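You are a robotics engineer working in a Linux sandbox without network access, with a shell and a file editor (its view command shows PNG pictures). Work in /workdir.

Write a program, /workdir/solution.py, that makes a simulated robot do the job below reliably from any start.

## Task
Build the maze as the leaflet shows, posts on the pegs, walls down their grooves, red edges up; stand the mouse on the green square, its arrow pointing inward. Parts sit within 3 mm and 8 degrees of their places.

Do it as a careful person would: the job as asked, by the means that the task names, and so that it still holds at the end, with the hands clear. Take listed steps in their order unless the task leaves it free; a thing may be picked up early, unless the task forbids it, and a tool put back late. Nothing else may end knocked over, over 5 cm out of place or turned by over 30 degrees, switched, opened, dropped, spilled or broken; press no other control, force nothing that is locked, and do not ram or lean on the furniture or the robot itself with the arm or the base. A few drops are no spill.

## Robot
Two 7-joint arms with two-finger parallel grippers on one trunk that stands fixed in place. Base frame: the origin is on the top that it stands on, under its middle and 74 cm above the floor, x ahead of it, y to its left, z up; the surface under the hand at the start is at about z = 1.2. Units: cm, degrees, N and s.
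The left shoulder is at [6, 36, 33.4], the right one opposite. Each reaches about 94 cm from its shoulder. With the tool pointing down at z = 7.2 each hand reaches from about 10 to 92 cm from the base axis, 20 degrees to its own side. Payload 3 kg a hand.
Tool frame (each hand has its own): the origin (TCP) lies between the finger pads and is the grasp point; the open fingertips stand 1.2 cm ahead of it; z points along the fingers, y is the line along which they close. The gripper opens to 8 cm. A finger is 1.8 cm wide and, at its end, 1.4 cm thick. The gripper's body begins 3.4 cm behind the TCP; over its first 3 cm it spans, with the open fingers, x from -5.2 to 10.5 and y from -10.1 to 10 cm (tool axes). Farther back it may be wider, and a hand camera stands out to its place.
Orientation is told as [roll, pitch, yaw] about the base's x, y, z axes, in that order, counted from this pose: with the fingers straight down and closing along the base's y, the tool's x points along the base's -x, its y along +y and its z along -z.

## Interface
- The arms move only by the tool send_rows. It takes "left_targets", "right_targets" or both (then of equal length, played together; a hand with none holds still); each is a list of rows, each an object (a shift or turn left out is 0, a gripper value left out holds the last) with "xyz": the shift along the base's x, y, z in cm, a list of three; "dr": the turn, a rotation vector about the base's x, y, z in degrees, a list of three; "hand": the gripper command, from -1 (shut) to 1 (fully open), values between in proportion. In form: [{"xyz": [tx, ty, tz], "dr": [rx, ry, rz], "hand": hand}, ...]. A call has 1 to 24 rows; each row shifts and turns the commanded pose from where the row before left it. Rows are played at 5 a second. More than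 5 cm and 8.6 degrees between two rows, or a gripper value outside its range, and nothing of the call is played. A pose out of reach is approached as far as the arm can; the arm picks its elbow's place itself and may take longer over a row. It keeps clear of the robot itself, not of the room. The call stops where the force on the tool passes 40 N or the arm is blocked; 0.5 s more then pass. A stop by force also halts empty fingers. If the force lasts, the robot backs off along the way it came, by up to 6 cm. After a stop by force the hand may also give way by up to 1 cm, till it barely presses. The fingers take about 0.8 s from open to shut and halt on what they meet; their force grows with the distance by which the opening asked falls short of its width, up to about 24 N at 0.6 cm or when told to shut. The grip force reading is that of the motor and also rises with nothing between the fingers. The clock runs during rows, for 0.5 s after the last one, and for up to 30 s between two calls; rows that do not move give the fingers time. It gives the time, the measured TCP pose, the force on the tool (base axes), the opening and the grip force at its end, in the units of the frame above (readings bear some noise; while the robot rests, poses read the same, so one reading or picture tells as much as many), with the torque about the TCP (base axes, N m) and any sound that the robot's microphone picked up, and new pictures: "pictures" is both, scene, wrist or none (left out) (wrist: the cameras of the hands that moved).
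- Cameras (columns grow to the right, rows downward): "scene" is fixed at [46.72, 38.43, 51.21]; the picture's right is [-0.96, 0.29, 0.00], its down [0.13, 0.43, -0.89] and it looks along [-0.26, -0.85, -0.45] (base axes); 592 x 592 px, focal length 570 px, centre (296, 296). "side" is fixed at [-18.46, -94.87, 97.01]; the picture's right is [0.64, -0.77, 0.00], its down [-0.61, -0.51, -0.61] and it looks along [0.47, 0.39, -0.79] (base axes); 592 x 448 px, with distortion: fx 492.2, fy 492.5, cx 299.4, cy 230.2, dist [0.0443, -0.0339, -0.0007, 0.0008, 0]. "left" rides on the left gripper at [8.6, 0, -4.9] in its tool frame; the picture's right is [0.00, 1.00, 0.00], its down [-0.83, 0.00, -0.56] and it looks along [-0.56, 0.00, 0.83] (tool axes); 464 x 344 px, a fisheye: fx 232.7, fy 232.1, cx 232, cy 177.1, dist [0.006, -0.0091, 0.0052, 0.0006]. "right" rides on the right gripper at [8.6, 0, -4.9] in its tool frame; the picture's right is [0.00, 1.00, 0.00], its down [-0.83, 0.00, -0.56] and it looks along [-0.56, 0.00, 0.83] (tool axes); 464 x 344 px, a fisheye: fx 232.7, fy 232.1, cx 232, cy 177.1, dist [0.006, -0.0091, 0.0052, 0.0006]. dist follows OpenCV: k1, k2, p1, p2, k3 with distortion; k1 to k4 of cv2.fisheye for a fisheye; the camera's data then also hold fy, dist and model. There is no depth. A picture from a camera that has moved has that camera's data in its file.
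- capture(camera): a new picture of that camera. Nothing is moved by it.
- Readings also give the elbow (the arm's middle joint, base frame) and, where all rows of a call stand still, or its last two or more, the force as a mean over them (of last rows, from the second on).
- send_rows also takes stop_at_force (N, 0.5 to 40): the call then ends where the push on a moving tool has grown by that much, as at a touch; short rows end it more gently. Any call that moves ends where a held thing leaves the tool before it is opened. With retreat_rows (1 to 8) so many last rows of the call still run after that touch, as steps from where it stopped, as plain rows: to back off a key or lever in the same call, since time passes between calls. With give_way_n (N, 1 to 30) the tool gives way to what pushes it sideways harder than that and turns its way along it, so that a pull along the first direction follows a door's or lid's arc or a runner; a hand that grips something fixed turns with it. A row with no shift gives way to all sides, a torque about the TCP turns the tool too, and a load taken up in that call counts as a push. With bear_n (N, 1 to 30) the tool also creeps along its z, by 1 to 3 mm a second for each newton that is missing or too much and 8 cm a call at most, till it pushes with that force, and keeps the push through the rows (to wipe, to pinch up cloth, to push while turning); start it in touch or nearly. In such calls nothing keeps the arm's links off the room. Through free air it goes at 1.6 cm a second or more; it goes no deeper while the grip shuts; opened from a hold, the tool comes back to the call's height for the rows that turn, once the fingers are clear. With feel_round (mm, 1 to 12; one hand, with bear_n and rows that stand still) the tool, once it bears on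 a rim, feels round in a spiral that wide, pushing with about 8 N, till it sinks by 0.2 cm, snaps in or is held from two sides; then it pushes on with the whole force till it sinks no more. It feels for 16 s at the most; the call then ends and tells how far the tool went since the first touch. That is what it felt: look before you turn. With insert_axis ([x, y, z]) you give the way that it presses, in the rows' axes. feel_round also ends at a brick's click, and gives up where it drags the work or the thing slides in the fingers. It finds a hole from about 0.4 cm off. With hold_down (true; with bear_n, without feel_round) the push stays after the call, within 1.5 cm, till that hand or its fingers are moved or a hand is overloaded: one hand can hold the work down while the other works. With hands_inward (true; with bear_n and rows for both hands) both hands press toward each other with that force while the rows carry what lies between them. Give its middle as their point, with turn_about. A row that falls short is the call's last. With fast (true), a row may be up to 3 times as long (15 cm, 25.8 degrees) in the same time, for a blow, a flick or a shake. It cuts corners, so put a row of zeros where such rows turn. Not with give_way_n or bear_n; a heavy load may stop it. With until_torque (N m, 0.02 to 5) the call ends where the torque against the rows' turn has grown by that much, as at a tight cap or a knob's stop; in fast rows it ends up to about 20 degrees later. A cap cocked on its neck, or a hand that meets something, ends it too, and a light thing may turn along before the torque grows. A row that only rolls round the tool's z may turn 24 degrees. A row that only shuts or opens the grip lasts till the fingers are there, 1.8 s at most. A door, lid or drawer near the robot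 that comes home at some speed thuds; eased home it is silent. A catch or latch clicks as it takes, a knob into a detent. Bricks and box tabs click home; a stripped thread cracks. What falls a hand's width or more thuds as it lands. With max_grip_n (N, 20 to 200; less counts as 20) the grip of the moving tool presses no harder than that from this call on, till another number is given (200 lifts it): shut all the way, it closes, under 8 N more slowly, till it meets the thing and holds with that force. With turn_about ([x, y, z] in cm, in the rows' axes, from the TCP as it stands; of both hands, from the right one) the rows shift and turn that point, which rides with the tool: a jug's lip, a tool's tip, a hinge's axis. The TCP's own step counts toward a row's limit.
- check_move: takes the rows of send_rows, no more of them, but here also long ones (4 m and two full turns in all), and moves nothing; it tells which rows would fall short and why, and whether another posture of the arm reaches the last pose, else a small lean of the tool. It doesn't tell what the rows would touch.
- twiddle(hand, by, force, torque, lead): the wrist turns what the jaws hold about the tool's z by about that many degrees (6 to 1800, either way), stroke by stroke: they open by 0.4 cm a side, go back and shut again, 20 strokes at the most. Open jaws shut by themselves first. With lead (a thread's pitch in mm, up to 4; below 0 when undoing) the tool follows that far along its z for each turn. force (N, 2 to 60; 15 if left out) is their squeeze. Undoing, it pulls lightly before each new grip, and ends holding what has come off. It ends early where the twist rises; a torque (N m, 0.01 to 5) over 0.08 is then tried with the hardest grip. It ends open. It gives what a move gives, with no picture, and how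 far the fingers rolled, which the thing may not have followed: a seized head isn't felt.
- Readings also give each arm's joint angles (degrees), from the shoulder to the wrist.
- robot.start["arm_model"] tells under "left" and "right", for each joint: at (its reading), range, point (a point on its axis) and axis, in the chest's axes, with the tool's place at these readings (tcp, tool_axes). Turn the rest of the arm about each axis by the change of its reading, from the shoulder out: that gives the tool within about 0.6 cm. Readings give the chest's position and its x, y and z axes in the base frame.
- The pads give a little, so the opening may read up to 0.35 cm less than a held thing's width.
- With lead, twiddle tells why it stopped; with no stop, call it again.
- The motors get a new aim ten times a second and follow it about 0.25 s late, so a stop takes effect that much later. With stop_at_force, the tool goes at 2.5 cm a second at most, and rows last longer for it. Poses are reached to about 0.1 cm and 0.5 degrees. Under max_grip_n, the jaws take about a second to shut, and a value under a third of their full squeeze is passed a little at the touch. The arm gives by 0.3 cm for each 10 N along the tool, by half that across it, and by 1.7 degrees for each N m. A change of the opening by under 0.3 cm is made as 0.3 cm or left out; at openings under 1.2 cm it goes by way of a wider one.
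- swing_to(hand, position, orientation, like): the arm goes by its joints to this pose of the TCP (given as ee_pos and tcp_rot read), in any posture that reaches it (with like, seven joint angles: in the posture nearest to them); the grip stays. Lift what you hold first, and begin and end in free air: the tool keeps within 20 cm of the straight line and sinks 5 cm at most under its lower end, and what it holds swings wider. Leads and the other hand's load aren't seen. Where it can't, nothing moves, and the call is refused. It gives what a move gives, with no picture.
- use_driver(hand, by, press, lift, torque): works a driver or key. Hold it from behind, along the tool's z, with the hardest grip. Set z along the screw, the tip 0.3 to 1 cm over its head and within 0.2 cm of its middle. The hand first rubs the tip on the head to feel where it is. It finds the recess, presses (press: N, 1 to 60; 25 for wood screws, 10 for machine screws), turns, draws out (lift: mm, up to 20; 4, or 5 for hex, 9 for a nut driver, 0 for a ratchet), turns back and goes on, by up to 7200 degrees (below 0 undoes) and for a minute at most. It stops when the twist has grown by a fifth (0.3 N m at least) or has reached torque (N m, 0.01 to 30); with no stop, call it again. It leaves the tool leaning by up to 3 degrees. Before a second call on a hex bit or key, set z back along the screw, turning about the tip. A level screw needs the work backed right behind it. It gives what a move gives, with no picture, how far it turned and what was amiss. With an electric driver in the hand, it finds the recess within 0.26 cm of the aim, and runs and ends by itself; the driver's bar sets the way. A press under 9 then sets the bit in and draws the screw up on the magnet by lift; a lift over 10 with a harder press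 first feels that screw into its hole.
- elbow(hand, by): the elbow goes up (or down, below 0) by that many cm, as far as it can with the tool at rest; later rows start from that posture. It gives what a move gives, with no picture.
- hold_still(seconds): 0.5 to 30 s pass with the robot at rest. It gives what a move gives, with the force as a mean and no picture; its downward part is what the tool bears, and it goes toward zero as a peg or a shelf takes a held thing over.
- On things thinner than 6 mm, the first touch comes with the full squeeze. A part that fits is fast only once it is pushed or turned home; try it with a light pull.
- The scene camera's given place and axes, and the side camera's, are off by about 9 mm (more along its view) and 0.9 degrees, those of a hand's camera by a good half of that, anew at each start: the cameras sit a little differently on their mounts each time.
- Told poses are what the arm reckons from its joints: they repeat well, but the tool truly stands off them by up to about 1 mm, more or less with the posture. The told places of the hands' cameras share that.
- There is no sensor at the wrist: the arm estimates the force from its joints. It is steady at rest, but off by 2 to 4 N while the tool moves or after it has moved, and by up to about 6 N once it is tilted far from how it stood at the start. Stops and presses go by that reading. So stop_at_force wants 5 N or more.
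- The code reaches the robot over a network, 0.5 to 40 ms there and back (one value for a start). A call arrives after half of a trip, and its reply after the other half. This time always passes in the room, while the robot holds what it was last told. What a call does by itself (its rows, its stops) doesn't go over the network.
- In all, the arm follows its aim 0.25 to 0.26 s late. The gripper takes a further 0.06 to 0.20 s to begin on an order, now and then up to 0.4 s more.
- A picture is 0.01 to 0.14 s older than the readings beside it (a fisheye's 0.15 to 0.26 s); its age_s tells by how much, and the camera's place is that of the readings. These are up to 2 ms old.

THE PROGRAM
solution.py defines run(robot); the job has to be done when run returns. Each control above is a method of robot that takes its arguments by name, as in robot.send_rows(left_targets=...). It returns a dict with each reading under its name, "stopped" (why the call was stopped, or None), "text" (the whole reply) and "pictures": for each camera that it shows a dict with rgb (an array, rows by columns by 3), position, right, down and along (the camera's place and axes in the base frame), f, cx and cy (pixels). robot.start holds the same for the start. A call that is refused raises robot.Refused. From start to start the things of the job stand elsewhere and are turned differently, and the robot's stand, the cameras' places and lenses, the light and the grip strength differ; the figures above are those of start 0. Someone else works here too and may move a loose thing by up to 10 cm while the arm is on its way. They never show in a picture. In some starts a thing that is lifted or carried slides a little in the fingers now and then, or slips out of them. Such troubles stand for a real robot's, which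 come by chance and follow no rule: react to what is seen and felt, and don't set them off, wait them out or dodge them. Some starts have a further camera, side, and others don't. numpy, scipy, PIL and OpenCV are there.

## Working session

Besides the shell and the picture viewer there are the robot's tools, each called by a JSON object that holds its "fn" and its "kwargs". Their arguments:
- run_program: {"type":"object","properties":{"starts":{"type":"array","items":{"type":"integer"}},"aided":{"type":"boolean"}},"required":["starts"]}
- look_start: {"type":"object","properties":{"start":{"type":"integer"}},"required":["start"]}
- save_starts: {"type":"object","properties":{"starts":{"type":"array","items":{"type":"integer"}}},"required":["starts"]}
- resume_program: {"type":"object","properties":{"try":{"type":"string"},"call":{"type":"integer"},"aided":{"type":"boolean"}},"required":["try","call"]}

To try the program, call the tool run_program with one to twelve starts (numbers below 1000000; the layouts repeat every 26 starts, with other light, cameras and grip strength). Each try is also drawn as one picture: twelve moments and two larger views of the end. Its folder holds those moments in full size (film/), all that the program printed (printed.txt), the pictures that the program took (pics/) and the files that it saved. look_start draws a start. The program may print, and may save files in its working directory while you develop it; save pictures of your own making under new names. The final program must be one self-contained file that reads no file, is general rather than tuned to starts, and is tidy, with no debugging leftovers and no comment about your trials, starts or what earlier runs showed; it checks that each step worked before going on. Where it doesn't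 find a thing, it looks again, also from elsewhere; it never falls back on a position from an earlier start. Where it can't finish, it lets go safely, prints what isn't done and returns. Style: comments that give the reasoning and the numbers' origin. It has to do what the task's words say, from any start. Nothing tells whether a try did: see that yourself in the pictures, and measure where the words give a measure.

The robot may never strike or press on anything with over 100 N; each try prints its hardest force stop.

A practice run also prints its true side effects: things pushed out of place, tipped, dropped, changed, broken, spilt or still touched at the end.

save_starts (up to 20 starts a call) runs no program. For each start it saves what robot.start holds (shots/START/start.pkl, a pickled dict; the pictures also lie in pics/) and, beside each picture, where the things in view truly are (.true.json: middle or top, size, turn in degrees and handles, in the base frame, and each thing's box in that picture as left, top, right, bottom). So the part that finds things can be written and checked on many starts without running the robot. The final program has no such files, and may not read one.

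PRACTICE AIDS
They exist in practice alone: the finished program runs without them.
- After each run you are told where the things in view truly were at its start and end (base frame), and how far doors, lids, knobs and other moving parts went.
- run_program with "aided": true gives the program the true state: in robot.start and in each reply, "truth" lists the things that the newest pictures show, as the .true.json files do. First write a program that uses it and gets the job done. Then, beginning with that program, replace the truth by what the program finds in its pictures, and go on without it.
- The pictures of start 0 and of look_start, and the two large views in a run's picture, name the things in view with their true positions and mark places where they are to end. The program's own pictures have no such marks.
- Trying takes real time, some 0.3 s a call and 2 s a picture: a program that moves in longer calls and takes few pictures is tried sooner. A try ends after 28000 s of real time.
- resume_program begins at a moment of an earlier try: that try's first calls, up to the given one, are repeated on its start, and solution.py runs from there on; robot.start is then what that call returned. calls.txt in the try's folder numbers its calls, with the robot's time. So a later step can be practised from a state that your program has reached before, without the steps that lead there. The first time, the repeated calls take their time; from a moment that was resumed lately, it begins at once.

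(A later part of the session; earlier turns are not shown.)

```bash
cd /workdir && wc -l src/*.py && cat src/05_dev.py src/10_geometry.py src/20_kit.py src/40_arm.py
```

```text
    22 src/05_dev.py
    96 src/10_geometry.py
   198 src/20_kit.py
   176 src/30_view.py
   274 src/40_arm.py
   241 src/50_room.py
   215 src/60_sight.py
   269 src/70_survey.py
   340 src/80_plan.py
   364 src/90_work.py
  2195 total
import pickle as _pickle, time as _time #DEV
_N=[0]; _T0=_time.process_time(); _F=[] #DEV
def _out(*a): #DEV
    if not _F: _F.append(open('log.txt','w')) #DEV
    print(*a, file=_F[0], flush=True) #DEV
def note(*a): _out('  #', *a) #DEV
def log(name, arm): #DEV
    r, s = arm.reading, arm.side #DEV
    _out(f"    {r['t']:.1f} {s[0]} {name} {r[s+'_ee_pos']} {r[s+'_tcp_rot']} F{r[s+'_wrist_force']} w{r[s+'_grip_width']} g{r[s+'_finger_force']} j{[round(x) for x in r[s+'_joint angles']]}", ('STOP ' + r['stopped'][:230]) if r['stopped'] else '') #DEV
    if any(w in r['text'] for w in ('thud', 'click', 'crack', 'microphone', 'sound', 'heard')): _out('    TEXT', r['text'][-300:].replace('\n', ' | '), [k for k in r if 'right' not in k and 'left' not in k]) #DEV
def keep(view, picture, arm): #DEV
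    _N[0] += 1 #DEV
    _pickle.dump({'pic': picture, 'tool': view.tool, 'mount': view.mount, 'opening': view.opening, 'side': arm.side, 'held': arm.held and (arm.held.kind, arm.held.frame), 'reading': {k: v for k, v in arm.reading.items() if k != 'pictures'}}, open(f'v{_N[0]:03d}.pkl', 'wb')) #DEV
    _out(f'  # view v{_N[0]:03d} cpu {_time.process_time()-_T0:.0f}') #DEV
def dump(name, *a): #DEV
    _pickle.dump([[{'pic': {'rgb': v.rgb, 'f': v.focal[0], 'fy': v.focal[1], 'cx': v.centre[0], 'cy': v.centre[1], 'dist': list(v.lens[-2::-1])}, 'tool': v.tool, 'mount': v.mount, 'opening': v.opening} for v in a[0]], *a[1:]], open(f'{name}{_N[0]:03d}.pkl', 'wb')) #DEV
import faulthandler as _fh, signal as _sig #DEV
_W=open('watchdog.txt','w') if __name__!='devlib' else None #DEV
_fh.dump_traceback_later(5400, exit=True, file=_W) #DEV
def _cpu(*a): raise RuntimeError('cpu watchdog') #DEV
try: _sig.signal(_sig.SIGPROF,_cpu); _sig.setitimer(_sig.ITIMER_PROF,2000) #DEV
except Exception as _e: print('no cpu watchdog',_e) #DEV
import contextlib
import functools
import itertools

import cv2
import numpy as np
from scipy.optimize import least_squares
from scipy.spatial.transform import Rotation


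# ---------------------------------------------------------------------------
# Poses: 4 x 4 matrices; lengths in cm, angles in degrees
# ---------------------------------------------------------------------------

def pose(rotation=np.eye(3), place=(0, 0, 0)):
    matrix = np.eye(4)
    matrix[:3, :3], matrix[:3, 3] = rotation, place
    return matrix


def shift(x=0.0, y=0.0, z=0.0):
    return pose(place=(x, y, z))


def turn(axis, angle):
    return pose(Rotation.from_euler(axis, angle, degrees=True).as_matrix())


def inv(matrix):
    return pose(matrix[:3, :3].T, -matrix[:3, :3].T @ matrix[:3, 3])


def apply(matrix, points):
    return np.asarray(points, float) @ matrix[:3, :3].T + matrix[:3, 3]


def twist(six):
    """The pose of a shift (3 numbers) and a rotation vector (3 numbers)."""
    return pose(Rotation.from_rotvec(six[3:], degrees=True).as_matrix(), six[:3])


def untwist(matrix):
    return np.r_[matrix[:3, 3], Rotation.from_matrix(matrix[:3, :3]).as_rotvec(degrees=True)]


def angle_between(first, second):
    return norm(untwist(inv(first) @ second)[3:])


def flat(x, y, yaw, z=0.0):
    """An upright pose."""
    return shift(x, y, z) @ turn('z', yaw)


def yaw_of(matrix):
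    return np.degrees(np.arctan2(matrix[1, 0], matrix[0, 0]))


def norm(vector):
    return np.linalg.norm(vector, axis=-1)


def apart(first, second):
    """The level distance between two poses."""
    return norm(first[:2, 3] - second[:2, 3])


DOWN = pose(np.diag([-1.0, 1.0, -1.0]))  # the tool at roll = pitch = yaw = 0


class Boxes:
    """A set of boxes, each given as (pose, lowest corner, highest corner)."""

    def __init__(self, boxes):
        self.list = list(boxes)
        frames = [inv(frame @ pose(place=np.add(low, high) / 2)) for frame, low, high in self.list]
        self.frames = np.reshape(frames, (-1, 4, 4))
        self.half = np.reshape([np.subtract(high, low) / 2 for _, low, high in self.list], (-1, 3))

    def _local(self, points):
        stacked = points @ self.frames[:, :3, :3].reshape(-1, 3).T
        return stacked.reshape(points.shape[:-1] + (len(self.list), 3)) + self.frames[:, :3, 3]

    def distance(self, points):
        """From each point to the nearest box (below 0 inside one)."""
        beyond = np.abs(self._local(points)) - self.half
        signed = norm(np.maximum(beyond, 0)) + np.minimum(beyond.max(-1), 0)
        return signed.min(-1, initial=np.inf)

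    def hide(self, eye, points, grow):
        """Which points lie behind a box; a box that holds the point itself does not count."""
        start, end, half = self._local(eye), self._local(points), self.half + grow
        with np.errstate(divide='ignore', invalid='ignore'):
            first, second = (-half - start) / (end - start), (half - start) / (end - start)
        enter, leave = np.minimum(first, second).max(-1), np.maximum(first, second).min(-1)
        return ((enter < leave) & (leave > 0) & (leave < 1)).any(-1)


# ---------------------------------------------------------------------------
# The kit, as measured in calibrated close-ups
# ---------------------------------------------------------------------------
# A part's frame lies in the middle of its foot, z up, x along a wall or along
# the mouse's arrow. The board's frame lies on the table under its middle, with
# x away from the open side.

PITCH = 9.6       # from peg to peg
FLOOR = 1.2       # the board's top over the table
HEIGHT = 3.6      # of posts and walls
PEG = (0.25, 2.2)  # half width, height
CAP = 0.16        # how far the red reaches down the sides
HALF = {'post': (0.8, 0.8), 'wall': (4.25, 0.5), 'mouse': (2.85, 2.3)}  # with tongues and wheels
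TALL = {'post': HEIGHT, 'wall': HEIGHT, 'mouse': 2.1}
WALL_BODY = 3.9   # half length of a wall without its tongues
SQUARE = 3.9      # half side of the green and of the chequered square
# The block between the mouse's wheels bears a white label with the arrow.
BLOCK_AT, BLOCK_HALF = -1.47, 1.18
ARROW = [(-2.25, -0.25), (-1.65, -0.25), (-1.65, -0.72), (-0.8, 0), (-1.65, 0.72), (-1.65, 0.25), (-2.25, 0.25)]
ALIKE = {'post': (0, 90, 180, 270), 'wall': (0, 180), 'mouse': (0,)}  # turns that change nothing

# The leaflet's steps 2 to 6. A node is (column, row), counted as in its plan
# "from above": column 0 to 4 from the left, row 0 to 3 from the open side.
LEAFLET = [
    [('post', (column, row)) for row in (2, 1) for column in (1, 2, 3)],
    [('wall', (3, 2), (3, 3)), ('wall', (2, 2), (3, 2)), ('wall', (2, 1), (2, 2))],
    [('wall', (1, 1), (1, 2)), ('wall', (1, 0), (1, 1)), ('wall', (3, 1), (4, 1))],
    [('wall', (1, 0), (2, 0)), ('wall', (2, 0), (3, 0)), ('wall', (3, 0), (4, 0))],
    [('mouse', (0.5, 0.5))],
]
# What its step 1 shows as standing already: the rim's posts and three of its sides.
RIM = ([('post', (column, row)) for column in range(5) for row in range(4)
        if column in (0, 4) or row in (0, 3)]
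       + [('wall', (column, 3), (column + 1, 3)) for column in range(4)]
       + [('wall', (column, row), (column, row + 1)) for column in (0, 4) for row in range(3)])
GREEN_CELL, CHEQUERED_CELL = (0.5, 0.5), (3.5, 2.5)


def node(column, row):
    return np.array([(row - 1.5) * PITCH, (2 - column) * PITCH, FLOOR])


def seat(slot):
    """Where the part of a slot stands, in the board's frame."""
    ends = [node(*end) for end in slot[1:]]
    along = ends[-1] - ends[0]
    return pose(place=np.mean(ends, 0)) @ turn('z', np.degrees(np.arctan2(along[1], along[0])))


def box_of(kind, frame):
    half_x, half_y = HALF[kind]
    return frame, (-half_x, -half_y, 0), (half_x, half_y, TALL[kind])


def solids(kind, frame):
    """A part as boxes; the mouse's are its circuit board with the chips, and its block with the wheels."""
    if kind != 'mouse':
        return [box_of(kind, frame)]
    half_x, half_y = HALF[kind]
    return [(frame, (-half_x, -2, 0), (half_x, 2, 0.7)),
            (frame, (BLOCK_AT - BLOCK_HALF, -half_y, 0), (BLOCK_AT + BLOCK_HALF, half_y, TALL[kind]))]


def cloud(kind):
    """Points about 0.25 cm apart all through a part."""
    return np.vstack([list(itertools.product(*(np.linspace(a, b, int((b - a) / 0.25) + 2) for a, b in zip(low, high))))
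                      for _, low, high in solids(kind, np.eye(4))])


CLOUD = {kind: cloud(kind) for kind in HALF}
X, Y, Z, NONE = *np.eye(3), np.zeros(3)


def middle_of(kind, frame):
    return apply(frame, TALL[kind] / 2 * Z)


def nearest_alike(kind, frame, other):
    """Of the poses in which a part looks as it does at frame, the one turned least from other."""
    return min((frame @ turn('z', angle) for angle in ALIKE[kind]), key=lambda each: angle_between(each, other))


def laid_flat(kind, frame, floor=0.0):
    """The nearest pose in which a part rests squarely on a floor; a wall does not stand on its tongue."""
    normals = [sign * axis for axis in (X, Y, Z)[kind == 'wall':] for sign in (1, -1)]
    up = max((frame[:3, :3] @ normal for normal in normals), key=lambda normal: normal[2])
    level = pose(Rotation.align_vectors([Z], [up])[0].as_matrix() @ frame[:3, :3])
    x, y, _ = middle_of(kind, frame) - middle_of(kind, level)
    return shift(x, y, floor - apply(level, CLOUD[kind])[:, 2].min()) @ level


# What falls across an edge: redness, green or yellow, whiteness; or the shade changes either way.
RED, PRINT, PALE, SHADE = range(4)
EDGE = np.dtype([('point', float, 3), ('along', float, 3), ('out', float, 3),
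                 ('front', float, 3), ('back', float, 3), ('channel', int)])


def edge(middle, along, offsets, out, front, back, channel):
    """Samples of an edge. The channel's value falls toward out; the edge shows
    where the face with normal front looks at the camera and back does not."""
    return np.array([(middle + offset * along, along, out, front, back, channel)
                     for offset in offsets], EDGE)


def moved(edges, frame):
    result = edges.copy()
    result['point'] = apply(frame, edges['point'])
    for field in ('along', 'out', 'front', 'back'):
        result[field] = edges[field] @ frame[:3, :3].T
    return result


def sides(kind):
    """A part's four sides: normal, direction, distance, and where to sample
    them, clear of the corners, the grooves and the tongues."""
    for sign in (1, -1):
        if kind == 'post':
            legs = (-0.62, -0.5, -0.38, 0.38, 0.5, 0.62)
            yield sign * X, Y, HALF[kind][0], legs
            yield sign * Y, X, HALF[kind][1], legs
        else:
            yield sign * X, Y, WALL_BODY, (-0.36, -0.3, 0.3, 0.36)
            yield sign * Y, X, HALF[kind][1], np.linspace(-3.6, 3.6, 13)


def cap_edges(kind):
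    """The outline of a part's red cap."""
    edges = []
    for normal, along, reach, offsets in sides(kind):
        top = normal * reach + HEIGHT * Z
        edges.append(edge(top, along, offsets, normal + Z, Z, normal, RED))
        edges.append(edge(top - CAP * Z, along, offsets, normal - Z, normal, NONE, RED))
    return np.concatenate(edges)


def body_edges(kind):
    """The outline of a part's white body: its foot and its upright corners."""
    edges = []
    for normal, along, reach, offsets in sides(kind):
        edges.append(edge(normal * reach, along, offsets, normal - Z, normal, NONE, PALE))
        width = WALL_BODY if kind == 'wall' and along is X else HALF[kind][1]
        for side in (along, -along):
            edges.append(edge(normal * reach + side * width, Z, np.linspace(0.3, 3.0, 7),
                              normal + side, normal, side, PALE))
    return np.concatenate(edges)


def shade_edges(kind):
    """The same edges for a part that lies anyhow: they show as soon as one of their two faces does."""
    edges = body_edges(kind)
    edges['channel'] = SHADE
    foot = edges[edges['back'].any(1) == 0]
    foot['front'], foot['back'] = -Z, foot['front'].copy()
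    edges['back'][edges['front'][:, 1] != 0] = NONE
    return np.concatenate([edges, foot])


def square_edges(middle, half, count, channel=PRINT):
    offsets = np.linspace(0.3 - half, half - 0.3, count)
    return [edge(middle + out * half, np.cross(Z, out), offsets, out, Z, NONE, channel)
            for out in (X, -X, Y, -Y)]


def label_edges():
    """The outlines of the mouse's label and of its arrow."""
    top = TALL['mouse'] * Z
    edges = square_edges(BLOCK_AT * X + top, BLOCK_HALF, 7, PALE)
    corners = np.c_[ARROW, np.zeros(len(ARROW))] + top
    for first, second in zip(corners, np.roll(corners, -1, 0)):
        length = norm(second - first)
        along = (second - first) / length
        offsets = (-0.2, 0, 0.2) if length > 1 else (0,)
        edges.append(edge((first + second) / 2, along, offsets, np.cross(along, Z), Z, NONE, RED))
    return np.concatenate(edges)


def board_edges():
    """The edges that are fixed to the board: the rim's caps and the printed squares."""
    edges = []
    for slot in RIM:
        cap = moved(cap_edges(slot[0]), seat(slot))
        neighbours = Boxes(box_of(other[0], seat(other)) for other in RIM if other != slot)
        edges.append(cap[neighbours.distance(cap['point']) > 0.11])
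    edges += square_edges(node(*GREEN_CELL), SQUARE, 12)
    for i, j in itertools.product(range(4), repeat=2):
        if (i + j) % 2 == 0:
            middle = node(*CHEQUERED_CELL) + np.array([i - 1.5, j - 1.5, 0]) * SQUARE / 2
            edges += square_edges(middle, SQUARE / 4, 3)
    return np.concatenate(edges)


TOP_EDGES = {'post': cap_edges('post'), 'wall': cap_edges('wall'), 'mouse': label_edges()}
ALL_EDGES = {kind: top if kind == 'mouse' else np.concatenate([top, body_edges(kind)])
             for kind, top in TOP_EDGES.items()}
FALLEN_EDGES = {kind: np.concatenate([TOP_EDGES[kind], shade_edges(kind)]) for kind in ('post', 'wall')}
BOARD_EDGES = board_edges()


# ---------------------------------------------------------------------------
# An arm: its joints, its shape and its moves
# ---------------------------------------------------------------------------

class Failed(Exception):
    """A step did not work; the text says which."""


class Stuck(Failed):
    """No step is possible with what is known."""


class Slipped(Failed):
    """A part has left the fingers at this pose."""

    def __init__(self, kind, frame):
        super().__init__(f'a {kind} slipped out of the fingers')
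        self.kind, self.frame = kind, frame


class Held:
    """A part in a hand: the grip, the opening that the fingers read on it, and its pose in
    the tool's frame, both as expected and as last seen."""

    def __init__(self, grip, width):
        self.kind, self.grip, self.width = grip.kind, grip, width
        self.expected = self.frame = inv(grip.holding)
        self.offers = 0  # how often it was held out to the other hand


def about(axis, angles):
    """Rotation matrices about y or z for an array of angles in radians."""
    cos, sin, zero = np.cos(angles), np.sin(angles), np.zeros_like(angles)
    rows = ([cos, -sin, zero, sin, cos, zero, zero, zero, zero + 1] if axis == 'z' else
            [cos, zero, sin, zero, zero + 1, zero, -sin, zero, cos])
    return np.stack(rows, -1).reshape(-1, 3, 3)


def balls(xs, ys, zs, radius, more=0):
    """Rows of x, y, z, the true radius, and the radius that the robot keeps off its own body."""
    return [(x, y, z, radius, radius + more) for x in xs for y in ys for z in zs]


# The hand in the tool's frame, from pictures of one hand by the other; what the robot adds was felt out with check_move.
BULK = np.array(
    balls((0,), np.linspace(-8, 8, 7), (-5.7, -8.6), 2.3, 0.6)                        # the body
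    + balls((-5.1,), (-1.2, 1.2), (-4.7, -7.8), 0.4, 0.5)                             # the box on its back
    + balls((9.3,), (0,), (-6.2,), 2.4) + balls((5.5,), (0,), (-7.6,), 1.2)           # the camera on its stalk
    + balls((0,), (0,), (-13.5, -19, -23), 4.6, 0.3)                                  # the wrist
    + balls((0,), (-6.3,), (-13.5,), 2.6, 0.3))
HAND = np.vstack([
    BULK,
    balls((-1.9, 1.9), np.linspace(-9.7, 9.7, 11), (-3.8,), 0.4),  # the body's lower edges
    balls((-1.9, 1.9), (-9.7, 9.7), (-6,), 0.75, 0.2),        # its ends
    balls((-1, 1), (-9.7, 9.7), (-11,), 0, 0.6)])             # the corners over them


# The same as boxes, 0.6 cm larger than life: body, back, camera and wrist.
HAND_BOXES = [((-2.9, -10.7, -11.5), (2.9, 10.7, -2.8)), ((-6.1, -2.2, -8.8), (0, 2.2, -3.7)),
              ((0, -3, -9.4), (12.3, 3, -3.2)), ((-5.2, -9.5, -28), (5.2, 5.2, -8.5))]


@functools.lru_cache(256)
def hand_balls(opening):
    """The hand with its fingers."""
    result = []
    for sign in (1, -1):
        for z, thick in ((1.0, 0.2), (1.0, 1.2), (0.2, 0.2), (0.2, 1.2), (-0.6, 0.2), (-0.6, 1.2), (-1.6, 1.8), (-2.6, 2.35)):
            result += balls((-0.7, 0, 0.7), (sign * (opening / 2 + thick),), (z,), 0.2, 0.7)
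    return np.vstack([HAND, result])


def hands_apart(first, second):
    """The gap between two hands, each given as (the tool's pose, opening)."""
    gaps = []
    for (tool, opening), (other, other_opening) in ((first, second), (second, first)):
        boxes, shape = Boxes(finger_boxes(tool, opening) + [(tool, *box) for box in HAND_BOXES]), hand_balls(other_opening)
        gaps.append((boxes.distance(apply(other, shape[:, :3])) - shape[:, 3]).min())
    return min(gaps)


def part_balls(kind, frame):
    """A held part as balls; frame is its pose in the tool's frame."""
    (half_x, half_y), radius = HALF[kind], 0.3
    result = np.array(balls(np.linspace(radius - half_x, half_x - radius, 2 + int(half_x)),
                            (radius - half_y, half_y - radius), (radius, TALL[kind] - radius), radius))
    result[:, :3] = apply(frame, result[:, :3])
    return result


class Arm:
    # Link lengths, as robot.start['arm_model'] tells them: shoulder to elbow, the
    # elbow's offset, elbow to wrist, the wrist's offset, wrist to TCP.
    UPPER, CROOK, FORE, OFFSET, HAND_LENGTH = 31.6, 8.25, 38.4, 8.8, 20.7
    # The balls of links(): wrist (2), forearm (4), elbow (3), upper arm (2), shoulder (2).
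    LINK_RADII = np.array([4.8, 4.5, 3.5, 3.5, 6, 6, 5.7, 5.7, 5.7, 6, 6, 5.8, 5.8])

    def __init__(self, robot, side):
        self.robot, self.side, self.reading = robot, side, robot.hold_still(seconds=0.5)
        model = robot.start['arm_model'][side]
        self.shoulder = np.add(robot.start['chest position'], model['point'][0])
        self.range = np.array(model['range'])
        # The left arm counts its joints 1, 3, 5 and 7 the other way round.
        self.sense = np.where(np.arange(7) % 2, 1, np.sign(model['axis'][0][2]))
        self.told_mount = inv(self.tool) @ camera_pose(self.picture())
        self.mount = self.told_mount  # until the camera is calibrated
        self.held = None

    # -- readings --

    @property
    def tool(self):
        return (pose(place=self.reading[self.side + '_ee_pos'])
                @ turn('xyz', self.reading[self.side + '_tcp_rot']) @ DOWN)

    @property
    def joints(self):
        return np.array(self.reading[self.side + '_joint angles'])

    @property
    def opening(self):
        return self.reading[self.side + '_grip_width']

    def read(self, reading):
        self.reading = reading
        if self.held and self.opening < self.held.width - 0.5:
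            lost, self.held = self.held, None
            log('SLIPPED', self) #DEV
            raise Slipped(lost.kind, self.tool @ lost.frame)

    def shape(self):
        """The hand, its fingers and what they hold, as balls."""
        return np.vstack([hand_balls(self.opening)] + ([part_balls(self.held.kind, self.held.frame)] if self.held else []))

    # -- kinematics --

    def chain(self, postures):
        """For rows of joint angles: how five links are turned, where elbow and wrist are, and the tool's poses."""
        q = np.radians(np.atleast_2d(postures) * self.sense).T
        root = about('z', q[0])
        upper = root @ about('y', q[1]) @ about('z', q[2])
        fore = upper @ about('y', q[3])
        wrist = fore @ about('z', q[4])
        hand = wrist @ about('y', q[5])
        elbow = self.shoulder + upper @ [self.CROOK, 0, self.UPPER]
        centre = elbow + fore @ [-self.CROOK, 0, self.FORE]
        tools = np.tile(np.eye(4), (q.shape[1], 1, 1))
        tools[:, :3, :3] = hand @ about('z', q[6])
        tools[:, :3, 3] = centre + hand @ [-self.OFFSET, 0, self.HAND_LENGTH]
        return root, upper, fore, wrist, hand, elbow, centre, tools

    def links(self, postures):
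        """For rows of joint angles: the tool's poses and the middles of the links' balls."""
        root, upper, _, wrist, _, elbow, centre, tools = self.chain(postures)
        middles = ([centre + wrist @ at for at in ([0, 0, 0], [0, 7, 0], [0, 8, -9], [0, 6, -16], [0, 0, -24], [0, 0, -32])]
                   + [elbow + upper @ [0, y, 0] for y in (0, -5.5, 5.5)]
                   + [self.shoulder + upper @ [0, 0, z] for z in (22, 12)]
                   + [self.shoulder + root @ [0, y, 0] for y in (-7, 7)])
        return tools, np.stack(middles, 1)

    def freedom(self, postures):
        """The Jacobian's least singular value, in m and radians. Under about 0.05 the
        joints have to race for a small move, and the robot refuses to carry things."""
        root, upper, fore, wrist, hand, elbow, centre, tools = self.chain(postures)
        axes = np.stack([root @ Z, root @ Y, upper @ Z, upper @ Y, fore @ Z, wrist @ Y, hand @ Z], 1)
        tcp = tools[:, :3, 3]
        levers = np.stack([tcp - point for point in [self.shoulder] * 3 + [elbow, centre, centre, tcp]], 1)
        jacobian = np.concatenate([np.cross(axes, levers) / 100, axes], -1)
        return np.sqrt(np.abs(np.linalg.eigvalsh(jacobian.transpose(0, 2, 1) @ jacobian)[:, 0]))

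    def postures(self, tool):
        """All postures that reach a pose, one for each degree of joint 7 and each branch."""
        q7 = np.radians(np.arange(*self.range[6]) * self.sense[6])
        hand = tool[:3, :3] @ about('z', -q7)
        back = (self.shoulder - tool[:3, 3]) @ hand + [-self.OFFSET, 0, self.HAND_LENGTH]
        upper, fore = np.hypot(self.CROOK, self.UPPER), np.hypot(self.CROOK, self.FORE)
        found = []
        with np.errstate(invalid='ignore'):
            # The distance from wrist to shoulder sets the elbow, its direction joints 5 and 6.
            q4 = (np.arccos((norm(back) ** 2 - upper ** 2 - fore ** 2) / (2 * upper * fore))
                  + np.arctan2(self.CROOK, self.UPPER) + np.arctan2(self.CROOK, self.FORE))
            seen = -(about('y', -q4) @ [self.CROOK, 0, self.UPPER] + [-self.CROOK, 0, self.FORE])
            lean = np.arcsin(-back[:, 1] / seen[:, 0])
            for q5, side in itertools.product((lean, np.pi - lean), (1, -1)):
                q6 = np.arctan2(seen[:, 0] * np.cos(q5), seen[:, 2]) - np.arctan2(back[:, 0], back[:, 2])
                rest = hand @ about('y', -q6) @ about('z', -q5) @ about('y', -q4)
                found.append(np.c_[np.arctan2(side * rest[:, 1, 2], side * rest[:, 0, 2]), side * np.arccos(rest[:, 2, 2]),
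                                   np.arctan2(side * rest[:, 2, 1], -side * rest[:, 2, 0]), q4, q5, q6, q7])
            found = np.degrees(np.vstack(found)) * self.sense
            found[:, :6] = (found[:, :6] + 180) % 360 - 180
            # The elbow is straight at 27 degrees.
            return found[(self.play(found).min(1) > 1.5) & (found[:, 3] > 35)]

    def play(self, postures):
        """How far each joint is from its ends."""
        return np.minimum(postures - self.range[:, 0], self.range[:, 1] - postures)

    # -- moves --

    def rows_to(self, target, stride):
        """Rows along the straight line from the measured pose to target."""
        tool = self.tool
        way, swing = target[:3, 3] - tool[:3, 3], untwist(target @ inv(tool))[3:]
        count = int(np.ceil(max(norm(way) / stride, norm(swing) / min(8, 5 * stride), 1)))
        return [{'xyz': (way / count).tolist(), 'dr': (swing / count).tolist()}] * count

    def play_rows(self, rows, **options):
        """Tells whether all rows were played."""
        for first in range(0, len(rows), 24):
            self.read(self.robot.send_rows(**{self.side + '_targets': rows[first:first + 24]}, **options))
            log('rows', self) #DEV
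            if self.reading['stopped']:
                return False
        return True

    def can_reach(self, target):
        """Whether the robot itself finds the straight move to a pose clear."""
        row = {'xyz': (target[:3, 3] - self.tool[:3, 3]).tolist(), 'dr': untwist(target @ inv(self.tool))[3:].tolist()}
        text = self.robot.check_move(**{self.side + '_targets': [row]})['text']
        if 'short' in text: note('check_move:', text, self.joints.round().tolist(), target[:3, 3].round(1)) #DEV
        return 'short' not in text

    def move(self, target, stride=2.0, **options):
        """A straight move; tells whether it got there."""
        return (self.play_rows(self.rows_to(target, stride), **options)
                and norm(self.tool[:3, 3] - target[:3, 3]) < 0.5)

    def settle(self, target):
        """Moves on till the readings meet target as well as the joints' friction lets them."""
        for _ in range(3):
            if norm(self.tool[:3, 3] - target[:3, 3]) < 0.05 and angle_between(self.tool, target) < 0.35:
                break
            if not self.move(target, 1.0, stop_at_force=10):
                raise Failed('the hand was held up where it should be free')

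    def rise(self, height):
        """Straight up till the TCP is this high."""
        for _ in range(3):
            if self.tool[2, 3] < height - 0.5:
                self.move(shift(z=height - self.tool[2, 3]) @ self.tool, 1.5)

    def swing(self, posture, halvings=3):
        """Goes by the joints to a posture; tells whether it got there. The robot takes
        the halves of many a swing that it refuses whole, and the shortest as straight moves."""
        tool = self.links(posture)[0][0]
        angles = Rotation.from_matrix((tool @ DOWN)[:3, :3]).as_euler('xyz', degrees=True)
        try:
            self.read(self.robot.swing_to(hand=self.side, position=tool[:3, 3].tolist(),
                                          orientation=angles.tolist(), like=list(map(float, posture))))
        except self.robot.Refused:
            note('REFUSED swing', self.side, self.joints.round().tolist(), np.round(posture).tolist(), tool[:3, 3].round(1), angles.round(), halvings) #DEV
            if halvings:
                return self.swing((self.joints + posture) / 2, halvings - 1) and self.swing(posture, halvings - 1)
            return self.can_reach(tool) and self.move(tool)
        log('swing(%d)' % np.abs(posture - self.joints).max(), self) #DEV
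        if self.reading['stopped'] or norm(self.tool[:3, 3] - tool[:3, 3]) > 1:
            raise Failed(f'the {self.side} arm was stopped in a swing: {self.reading["stopped"]}')
        return True

    def jaws(self, opening):
        self.play_rows([{'hand': float(np.clip(opening / 4 - 1, -1, 1))}])

    def picture(self):
        return self.robot.capture(camera=self.side)['pictures'][self.side]

    def look(self):
        """A picture at rest: it is up to 0.26 s old, and the arm follows its aim as late."""
        self.read(self.robot.hold_still(seconds=0.5))
        picture = self.picture()
        view = View(picture, camera_pose(picture) @ inv(self.told_mount), self.mount, self.opening)
        keep(view, picture, self) #DEV
        return view
```

```bash
cd /workdir && cat src/90_work.py
```

```text
# ---------------------------------------------------------------------------
# Taking parts up and putting them in
# ---------------------------------------------------------------------------

ENTRY = {'post': PEG[1], 'wall': HEIGHT, 'mouse': 0.0}  # how high a part's foot is where it meets its peg or grooves
PROBES = [(0, 0), (0, 0), (0, 0.1), (0, -0.1), (0.1, 0), (-0.1, 0)]  # a tongue has about this much play in its groove


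class Fitter(Planner):

    def __init__(self, robot):
        super().__init__(robot)
        self.heading = None  # (arm, the tool's pose that it is on its way to)

    def head_for(self, way):
        self.heading = way.arm, way.end
        self.go(way.arm, way.postures)

    def lower(self, arm, tool, height, force):
        """Straight down till the tool is this high over a pose, or is stopped by this force."""
        return arm.move(shift(z=tool[2, 3] + height - arm.tool[2, 3]) @ arm.tool, 0.15, stop_at_force=force)

    def let_go(self, arm, frame):
        """Releases the held part, which is then at frame."""
        held, arm.held = arm.held, None
        part = Loose(held.kind, frame)
        self.room.loose.append(part)
        arm.jaws(held.width + SLACK)
        arm.rise(arm.tool[2, 3] + HOVER - 1)
        return part

    # -- taking up --

    def find_again(self, arm, part):
        """A close look at a part and what is round it; someone may have moved it."""
        view = arm.look()
        self.observe(arm, view)
        if part in self.room.loose:
            blockers = self.room.blockers(arm) + self.room.things([part])[1:]
            frame, share = (fit_standing(view, part.kind, part.frame, self.room.blockers(arm)) if part.standing else
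                            fit_fallen([view], part.kind, part.frame, blockers, 0.1))
            note('again', untwist(inv(part.frame) @ frame).round(2), round(share, 2)) #DEV
            if share > (0.5 if part.standing else 0.3):
                part.frame, part.seen_from = frame, norm(frame[:3, 3] - view.camera[:3, 3])
                return
            self.lose(part)
        raise Failed(f'a {part.kind} is no longer where it was')

    def fetch(self, move):
        arm, part, grip = move.fetch.arm, move.part, move.grip
        part.escapes += 1
        self.calibrate(arm)
        arm.jaws(grip.opening)
        self.head_for(move.fetch)
        self.find_again(arm, part)
        frame = nearest_alike(part.kind, part.frame, move.fetch.frame)
        tool, halfway, hover = (frame @ pose(place=height * grip.out) @ grip.coming for height in (0, HOVER / 2, HOVER))
        if apart(frame, move.fetch.frame) > 1.5 or angle_between(frame, move.fetch.frame) > 12:
            raise Failed(f'the {part.kind} has been moved')
        if self.space(arm).descent([tool, halfway], hand_balls(grip.opening), 0.05, 0.3)[0] == np.inf or not arm.can_reach(tool):
            raise Failed(f'the {part.kind} cannot be taken as planned')
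        try:
            # The fingertips may just touch the floor beside a flat part.
            if not arm.move(halfway) or not arm.move(tool, 0.5, stop_at_force=8) and arm.tool[2, 3] > tool[2, 3] + 0.25:
                raise Failed(f'the fingers met something on their way down to a {part.kind}')
            arm.jaws(0)
            if abs(arm.opening - grip.width) > 0.4:
                arm.jaws(grip.opening)
                raise Failed(f'the fingers did not close on the {part.kind}')
            self.room.loose.remove(part)
            arm.held = Held(grip, arm.opening)
        finally:
            arm.move(hover, 1.5)
        arm.rise(FLOOR + HEIGHT + 1.5 + tool[2, 3] - apply(frame, CLOUD[part.kind])[:, 2].min())

    def sight_held(self, arm, view):
        """Reads from a picture how a part sits in an arm's fingers by now; tells whether it shows."""
        held = arm.held
        frame, share, slid = fit_held(view, held, arm.tool)
        if share > 0.35:
            held.frame = frame
            held.expected = frame if slid else held.expected
        return share > 0.35

    # -- putting in --

    def aim(self, arm, place, height, short):
        """Brings the held part to this height over a place on the board; returns the tool's pose that seats it.

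        Part and board are measured in one picture, so the errors of arm and camera cancel."""
        for _ in range(3):
            view = arm.look()
            if not self.sight_held(arm, view):
                raise Failed(f'the {arm.held.kind} does not show in the fingers as it should')
            board = self.sight_board(arm, view, near=place)
            tool = (self.room.board if board is None else board) @ place @ inv(arm.held.frame)
            steady = apart(tool, arm.tool) < 0.4 and angle_between(tool, arm.tool) < 2.5
            line = [shift(z=each) @ tool for each in (short, HOVER / 2)]
            if not steady and self.space(arm).descent(line, hand_balls(arm.held.width + SLACK), 0, 0.3)[0] == np.inf:
                self.heading = None
                raise Failed(f'the {arm.held.kind} has slid too far in the fingers')
            arm.move(shift(z=height + 1.2 * (not steady)) @ tool)
            if steady:
                return tool
        raise Failed(f'the {arm.held.kind} does not keep still')

    def engage(self, arm, place, short):
        """Gets the held post on its peg or wall into its grooves; returns the tool's pose that seats it."""
        kind, entry = arm.held.kind, ENTRY[arm.held.kind]
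        for probe in PROBES:
            tool = self.aim(arm, place, entry + 0.5, short)
            arm.settle(shift(z=entry + 0.3) @ tool @ arm.held.frame @ shift(*probe) @ inv(arm.held.frame))
            if kind == 'mouse':
                return tool
            # Feeling round presses with 8 N, which would swivel a wall that is held off its middle.
            if not self.lower(arm, tool, entry - 0.5, 6) and abs(arm.held.grip.base[0, 3]) < 0.5:
                note('blocked', (arm.tool[:3, 3] - tool[:3, 3]).round(3)) #DEV
                arm.play_rows([{}], bear_n=8, feel_round=3, insert_axis=[0, 0, -1])
                note('FEEL', (arm.tool[:3, 3] - tool[:3, 3]).round(3)) #DEV
            seated = tool @ arm.held.frame
            self.sight_held(arm, arm.look())
            off = untwist(inv(seated) @ arm.tool @ arm.held.frame)
            note('engaged?', off.round(2)) #DEV
            if off[2] < entry - 0.3 and norm(off[3:]) < 2.5:
                return seated @ inv(arm.held.frame)
            arm.rise(arm.tool[2, 3] + 2.5)
        raise Failed(f'the {kind} does not go in')

    def insert(self, way, slot):
        arm, place = way.arm, inv(self.room.board) @ way.frame
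        self.head_for(way)
        tool = self.engage(arm, place, way.short)
        if arm.tool[2, 3] > tool[2, 3] + way.short + 0.4:
            self.lower(arm, tool, way.short + 0.3, 12)
        if not way.short:
            self.lower(arm, tool, -0.2, 7)
        note('seated', (arm.tool[:3, 3] - tool[:3, 3]).round(3)) #DEV
        felt = arm.tool[2, 3] < tool[2, 3] + 0.15
        self.confirm(arm, self.let_go(arm, self.room.board @ place), slot, felt)

    def confirm(self, arm, part, slot, felt):
        """Measures how a released part sits in its slot. It counts as built with 0.05 cm and
        3 degrees to spare on the task's limits; otherwise it stays a loose part.

        Pegs and grooves leave a part free only to sit high, and a wall also to slant. A picture
        from above tells that poorly, so if the hand has felt the part at its seat, this is tried first."""
        view = arm.look()
        place = nearest_alike(part.kind, seat(slot), inv(self.room.board) @ part.frame)
        board = self.sight_board(arm, view, near=place)
        there = (self.room.board if board is None else board) @ place
        free = [(0, (0.4, 0.4, 0.02, 0.1, 0.1, 5))]
        seated = [(0, (0.08, 0.05, 0.02, 0.3, 0.3, 1.5))]
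        high = [(height, (0.08, 0.05, 0.4, 1, 3, 1.5)) for height in np.linspace(0, HEIGHT, 7)]
        for guesses in [free] if part.kind == 'mouse' else [seated, high] if felt else [high]:
            frame, share = max((fit([view], TOP_EDGES[part.kind], there @ shift(z=height), spread, (6, 4, 3, 2, 2))
                                for height, spread in guesses), key=lambda result: result[1])
            off = untwist(inv(there) @ frame)
            note('result', slot, off.round(2), round(share, 2), felt) #DEV
            if share > 0.45 and norm(off[:3]) < 0.25 and norm(off[3:]) < 5:
                self.room.loose.remove(part)
                self.room.built.append(slot)
                return
        if share > 0.45:
            part.frame = self.room.board @ place @ twist(off)
        else:
            self.lose(part)

    def reach_down(self, way):
        """Brings the shut fingers to 0.8 cm over the end of a way."""
        way.arm.jaws(0)
        self.head_for(way)
        if not way.arm.move(shift(z=0.8) @ way.end, 1.0, stop_at_force=8):
            raise Failed('the fingers met something on their way down')

    def press_home(self, part, slot):
        """Presses on a part where it is highest, which also tells its height; the mouse is only looked at again."""
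        part.presses += 1
        reach = 2.5 * (part.kind == 'wall' and abs(part.frame[2, 0]) > 0.02) * np.sign(part.frame[2, 0])
        top = apply(part.frame, (reach, 0, TALL[part.kind]))
        top[2] = max(top[2], FLOOR + HEIGHT)
        way = self.touch(part, [top]).fetch
        if way and part.kind != 'mouse':
            home = shift(z=FLOOR + HEIGHT - top[2]) @ way.end
            self.reach_down(way)
            self.lower(way.arm, home, -0.3, 15)
            felt = way.arm.tool[2, 3] < home[2, 3] + 0.2
            way.arm.rise(way.end[2, 3] + HOVER - 2)
            return self.confirm(way.arm, part, slot, felt)
        # Seen from its side, a wall does show its height.
        facing = yaw_of(part.frame) + np.array([90, -90, 60, -60, 120, -120])
        options = [(cost + self.handicap(arm), arm, postures) for arm in self.arms
                   for cost, _, postures in self.outlooks(arm, part.middle, 24, facing, (34,))]
        for _, arm, postures in sorted(options, key=lambda option: option[0])[:1]:
            self.calibrate(arm)
            self.go(arm, postures)
            self.confirm(arm, part, slot, False)

    # -- putting right --

    def shove(self, move):
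        """Pushes a part along, or drags it under the fingertips; then it has to be found anew."""
        arm, way = move.fetch.arm, move.fetch
        self.reach_down(way)
        self.room.mishaps.append(self.heading)  # if it does not follow, another stroke is tried
        self.lose(move.part)
        self.lower(arm, way.end, 0 if move.beside else -0.6, 6)
        if move.beside:
            arm.move(pose(place=move.stroke) @ way.end, 0.4, stop_at_force=10)
            arm.move(pose(place=-0.7 * move.stroke / norm(move.stroke)) @ arm.tool)
        else:
            # The force reading may be 4 N off.
            arm.play_rows([{}] * 5 + arm.rows_to(pose(place=move.stroke) @ arm.tool, 0.5), bear_n=8, insert_axis=[0, 0, -1])

    def set_down(self, way):
        arm = way.arm
        self.head_for(way)
        view = arm.look()
        self.sight_held(arm, view)
        self.observe(arm, view)
        if Boxes(self.room.things()).distance(apply(way.frame, CLOUD[arm.held.kind][::5])).min() < 0.5:
            raise Failed('the spot is no longer free')
        tool = way.frame @ inv(arm.held.frame)
        arm.move(shift(z=1.5) @ tool, 1.0, stop_at_force=8)
        self.lower(arm, tool, -0.3, 5)
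        note('set down', (arm.tool[:3, 3] - tool[:3, 3]).round(3)) #DEV
        self.let_go(arm, way.frame)

    def hand_over(self, giver, grip, gives, takes):
        """The other hand takes the giver's part by its top."""
        taker = self.other(giver)
        self.heading = giver, giver.links(gives)[0][0]
        taker.jaws(grip.opening + 1)
        self.go(giver, gives)
        self.travel(taker, takes)
        try:
            for back in (6, 3):
                tool = giver.tool @ giver.held.frame @ shift(z=back) @ grip.holding
                if not taker.can_reach(tool) or not taker.move(tool, 1.5, stop_at_force=8):
                    raise Failed('the hands cannot meet')
                view = taker.look()
                giver.read(taker.reading)
                self.sight_held(giver, view)
            tool = giver.tool @ giver.held.frame @ grip.holding
            if hands_apart((giver.tool, giver.opening), (tool, taker.opening)) < 0 or not taker.move(tool, 0.5, stop_at_force=8):
                raise Failed('the hands are in each other\'s way')
            taker.jaws(0)
            if abs(taker.opening - grip.width) > 0.4:
                taker.jaws(grip.opening + 1)
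                raise Failed(f'the other hand did not close on the {grip.kind}')
            width, giver.held, taker.held = giver.held.width, None, Held(grip, taker.opening)
            giver.jaws(width + SLACK)
        finally:
            leaving = giver if taker.held else taker
            leaving.move(leaving.tool @ shift(z=-STAND_OFF), 1.5)

    def put_away(self, arm, slot):
        """Gets a held part a step nearer to standing upright on a free spot."""
        held = arm.held
        way = self.staging(arm, np.eye(4), slot) if held.frame[2, 2] < -0.4 else None
        if not way and held.offers < 3 and held.kind != 'mouse':
            held.offers += 1
            self.calibrate(self.other(arm))
            meeting = self.meeting(arm)
            if meeting:
                return self.hand_over(arm, *meeting)
        way = way or self.staging(arm, laid_flat(held.kind, inv(held.grip.base) @ held.grip.holding @ held.frame), slot)
        if not way:
            raise Failed(f'there is no free spot for the {held.kind}')
        self.set_down(way)


# ---------------------------------------------------------------------------
# The job
# ---------------------------------------------------------------------------

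class Builder(Fitter):

    def clear_hands(self):
        """Up into free air, wherever a step has left them."""
        for arm in self.arms:
            arm.rise(ALOFT + 0.5)

    def step(self, slot):
        """Does the next thing that filling a slot calls for."""
        room = self.room
        self.heading = None
        self.clear_hands()
        for arm in self.arms:
            if arm.held:
                note('PUT AWAY', arm.side, arm.held.kind) #DEV
                return self.put_away(arm, slot)
        if self.hints:
            return self.search()
        for part in room.loose:
            if part.kind == slot[0] and part.frame[2, 2] > 0.95 and apart(part.frame, room.board @ seat(slot)) < 0.5 and part.presses < 2:
                return self.press_home(part, slot)
        move = next((move for move in self.moves(slot) if move.part), None)
        if move is None:
            # Nothing seems possible: look again, and give what went wrong before another chance.
            note('NO PLAN', [(part.kind, part.middle.round(1)) for part in room.loose]) #DEV
            room.mishaps.clear()
            for part in [part for part in room.loose if part.kind == slot[0]]:
                self.lose(part)
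            self.hints.append(room.board[:3, 3])
            raise Stuck(f'no {slot[0]} is within reach')
        note('PLAN', slot, move.fetch.arm.side, move.part.kind, move.part.middle.round(1), move.grip.name if move.grip else ('PUSH' if move.beside else 'DRAG', move.stroke.round(1), untwist(move.fetch.end @ DOWN).round(1)), round(move.cost, 2), 'direct short %.1f' % move.bring.short if move.bring else 'relay') #DEV
        if move.grip is None:
            return self.shove(move)
        self.fetch(move)
        if move.bring:
            self.insert(move.bring, slot)

    def fill(self, slot):
        dead_ends = 0
        for _ in range(40):
            try:
                self.step(slot)
            except Slipped as loss:
                note('LOSS', loss, untwist(loss.frame).round(1)) #DEV
                self.hints.append(loss.frame[:3, 3])
                if self.heading and norm(self.heading[1][:3, 3] - loss.frame[:3, 3]) < HOVER:
                    self.room.mishaps.append(self.heading)  # so near to its place it may have caught on something
            except Stuck:
                dead_ends += 1
                if dead_ends > 2:
                    raise
            except Failed as fault:
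                note('FAULT', fault) #DEV
                if self.heading:
                    self.room.mishaps.append(self.heading)
            if slot in self.room.built:
                return
        raise Failed(f'the {slot[0]} would not go in')

    def build(self):
        arm = self.locate_board()
        self.calibrate(arm)
        self.locate_leaflet(arm)
        self.search()
        for step in LEAFLET:
            for slot in self.order(step):
                self.fill(slot)

    def retire(self):
        """Leaves the hands empty and clear."""
        for arm in self.arms:
            with contextlib.suppress(Failed):
                if arm.held:
                    arm.move(shift(z=-arm.tool[2, 3]) @ arm.tool, 0.5, stop_at_force=6)
                    self.let_go(arm, arm.tool @ arm.held.frame)
                self.clear_hands()
                self.park(arm)


def run(robot):
    builder = Builder(robot)
    try:
        builder.build()
    except Failed as fault:
        undone = [slot for step in LEAFLET for slot in step if slot not in builder.room.built]
        print(f'Not finished: {fault}. Still to be put in:', ', '.join(f'{kind} at {places}' for kind, *places in undone))
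    builder.retire()
```

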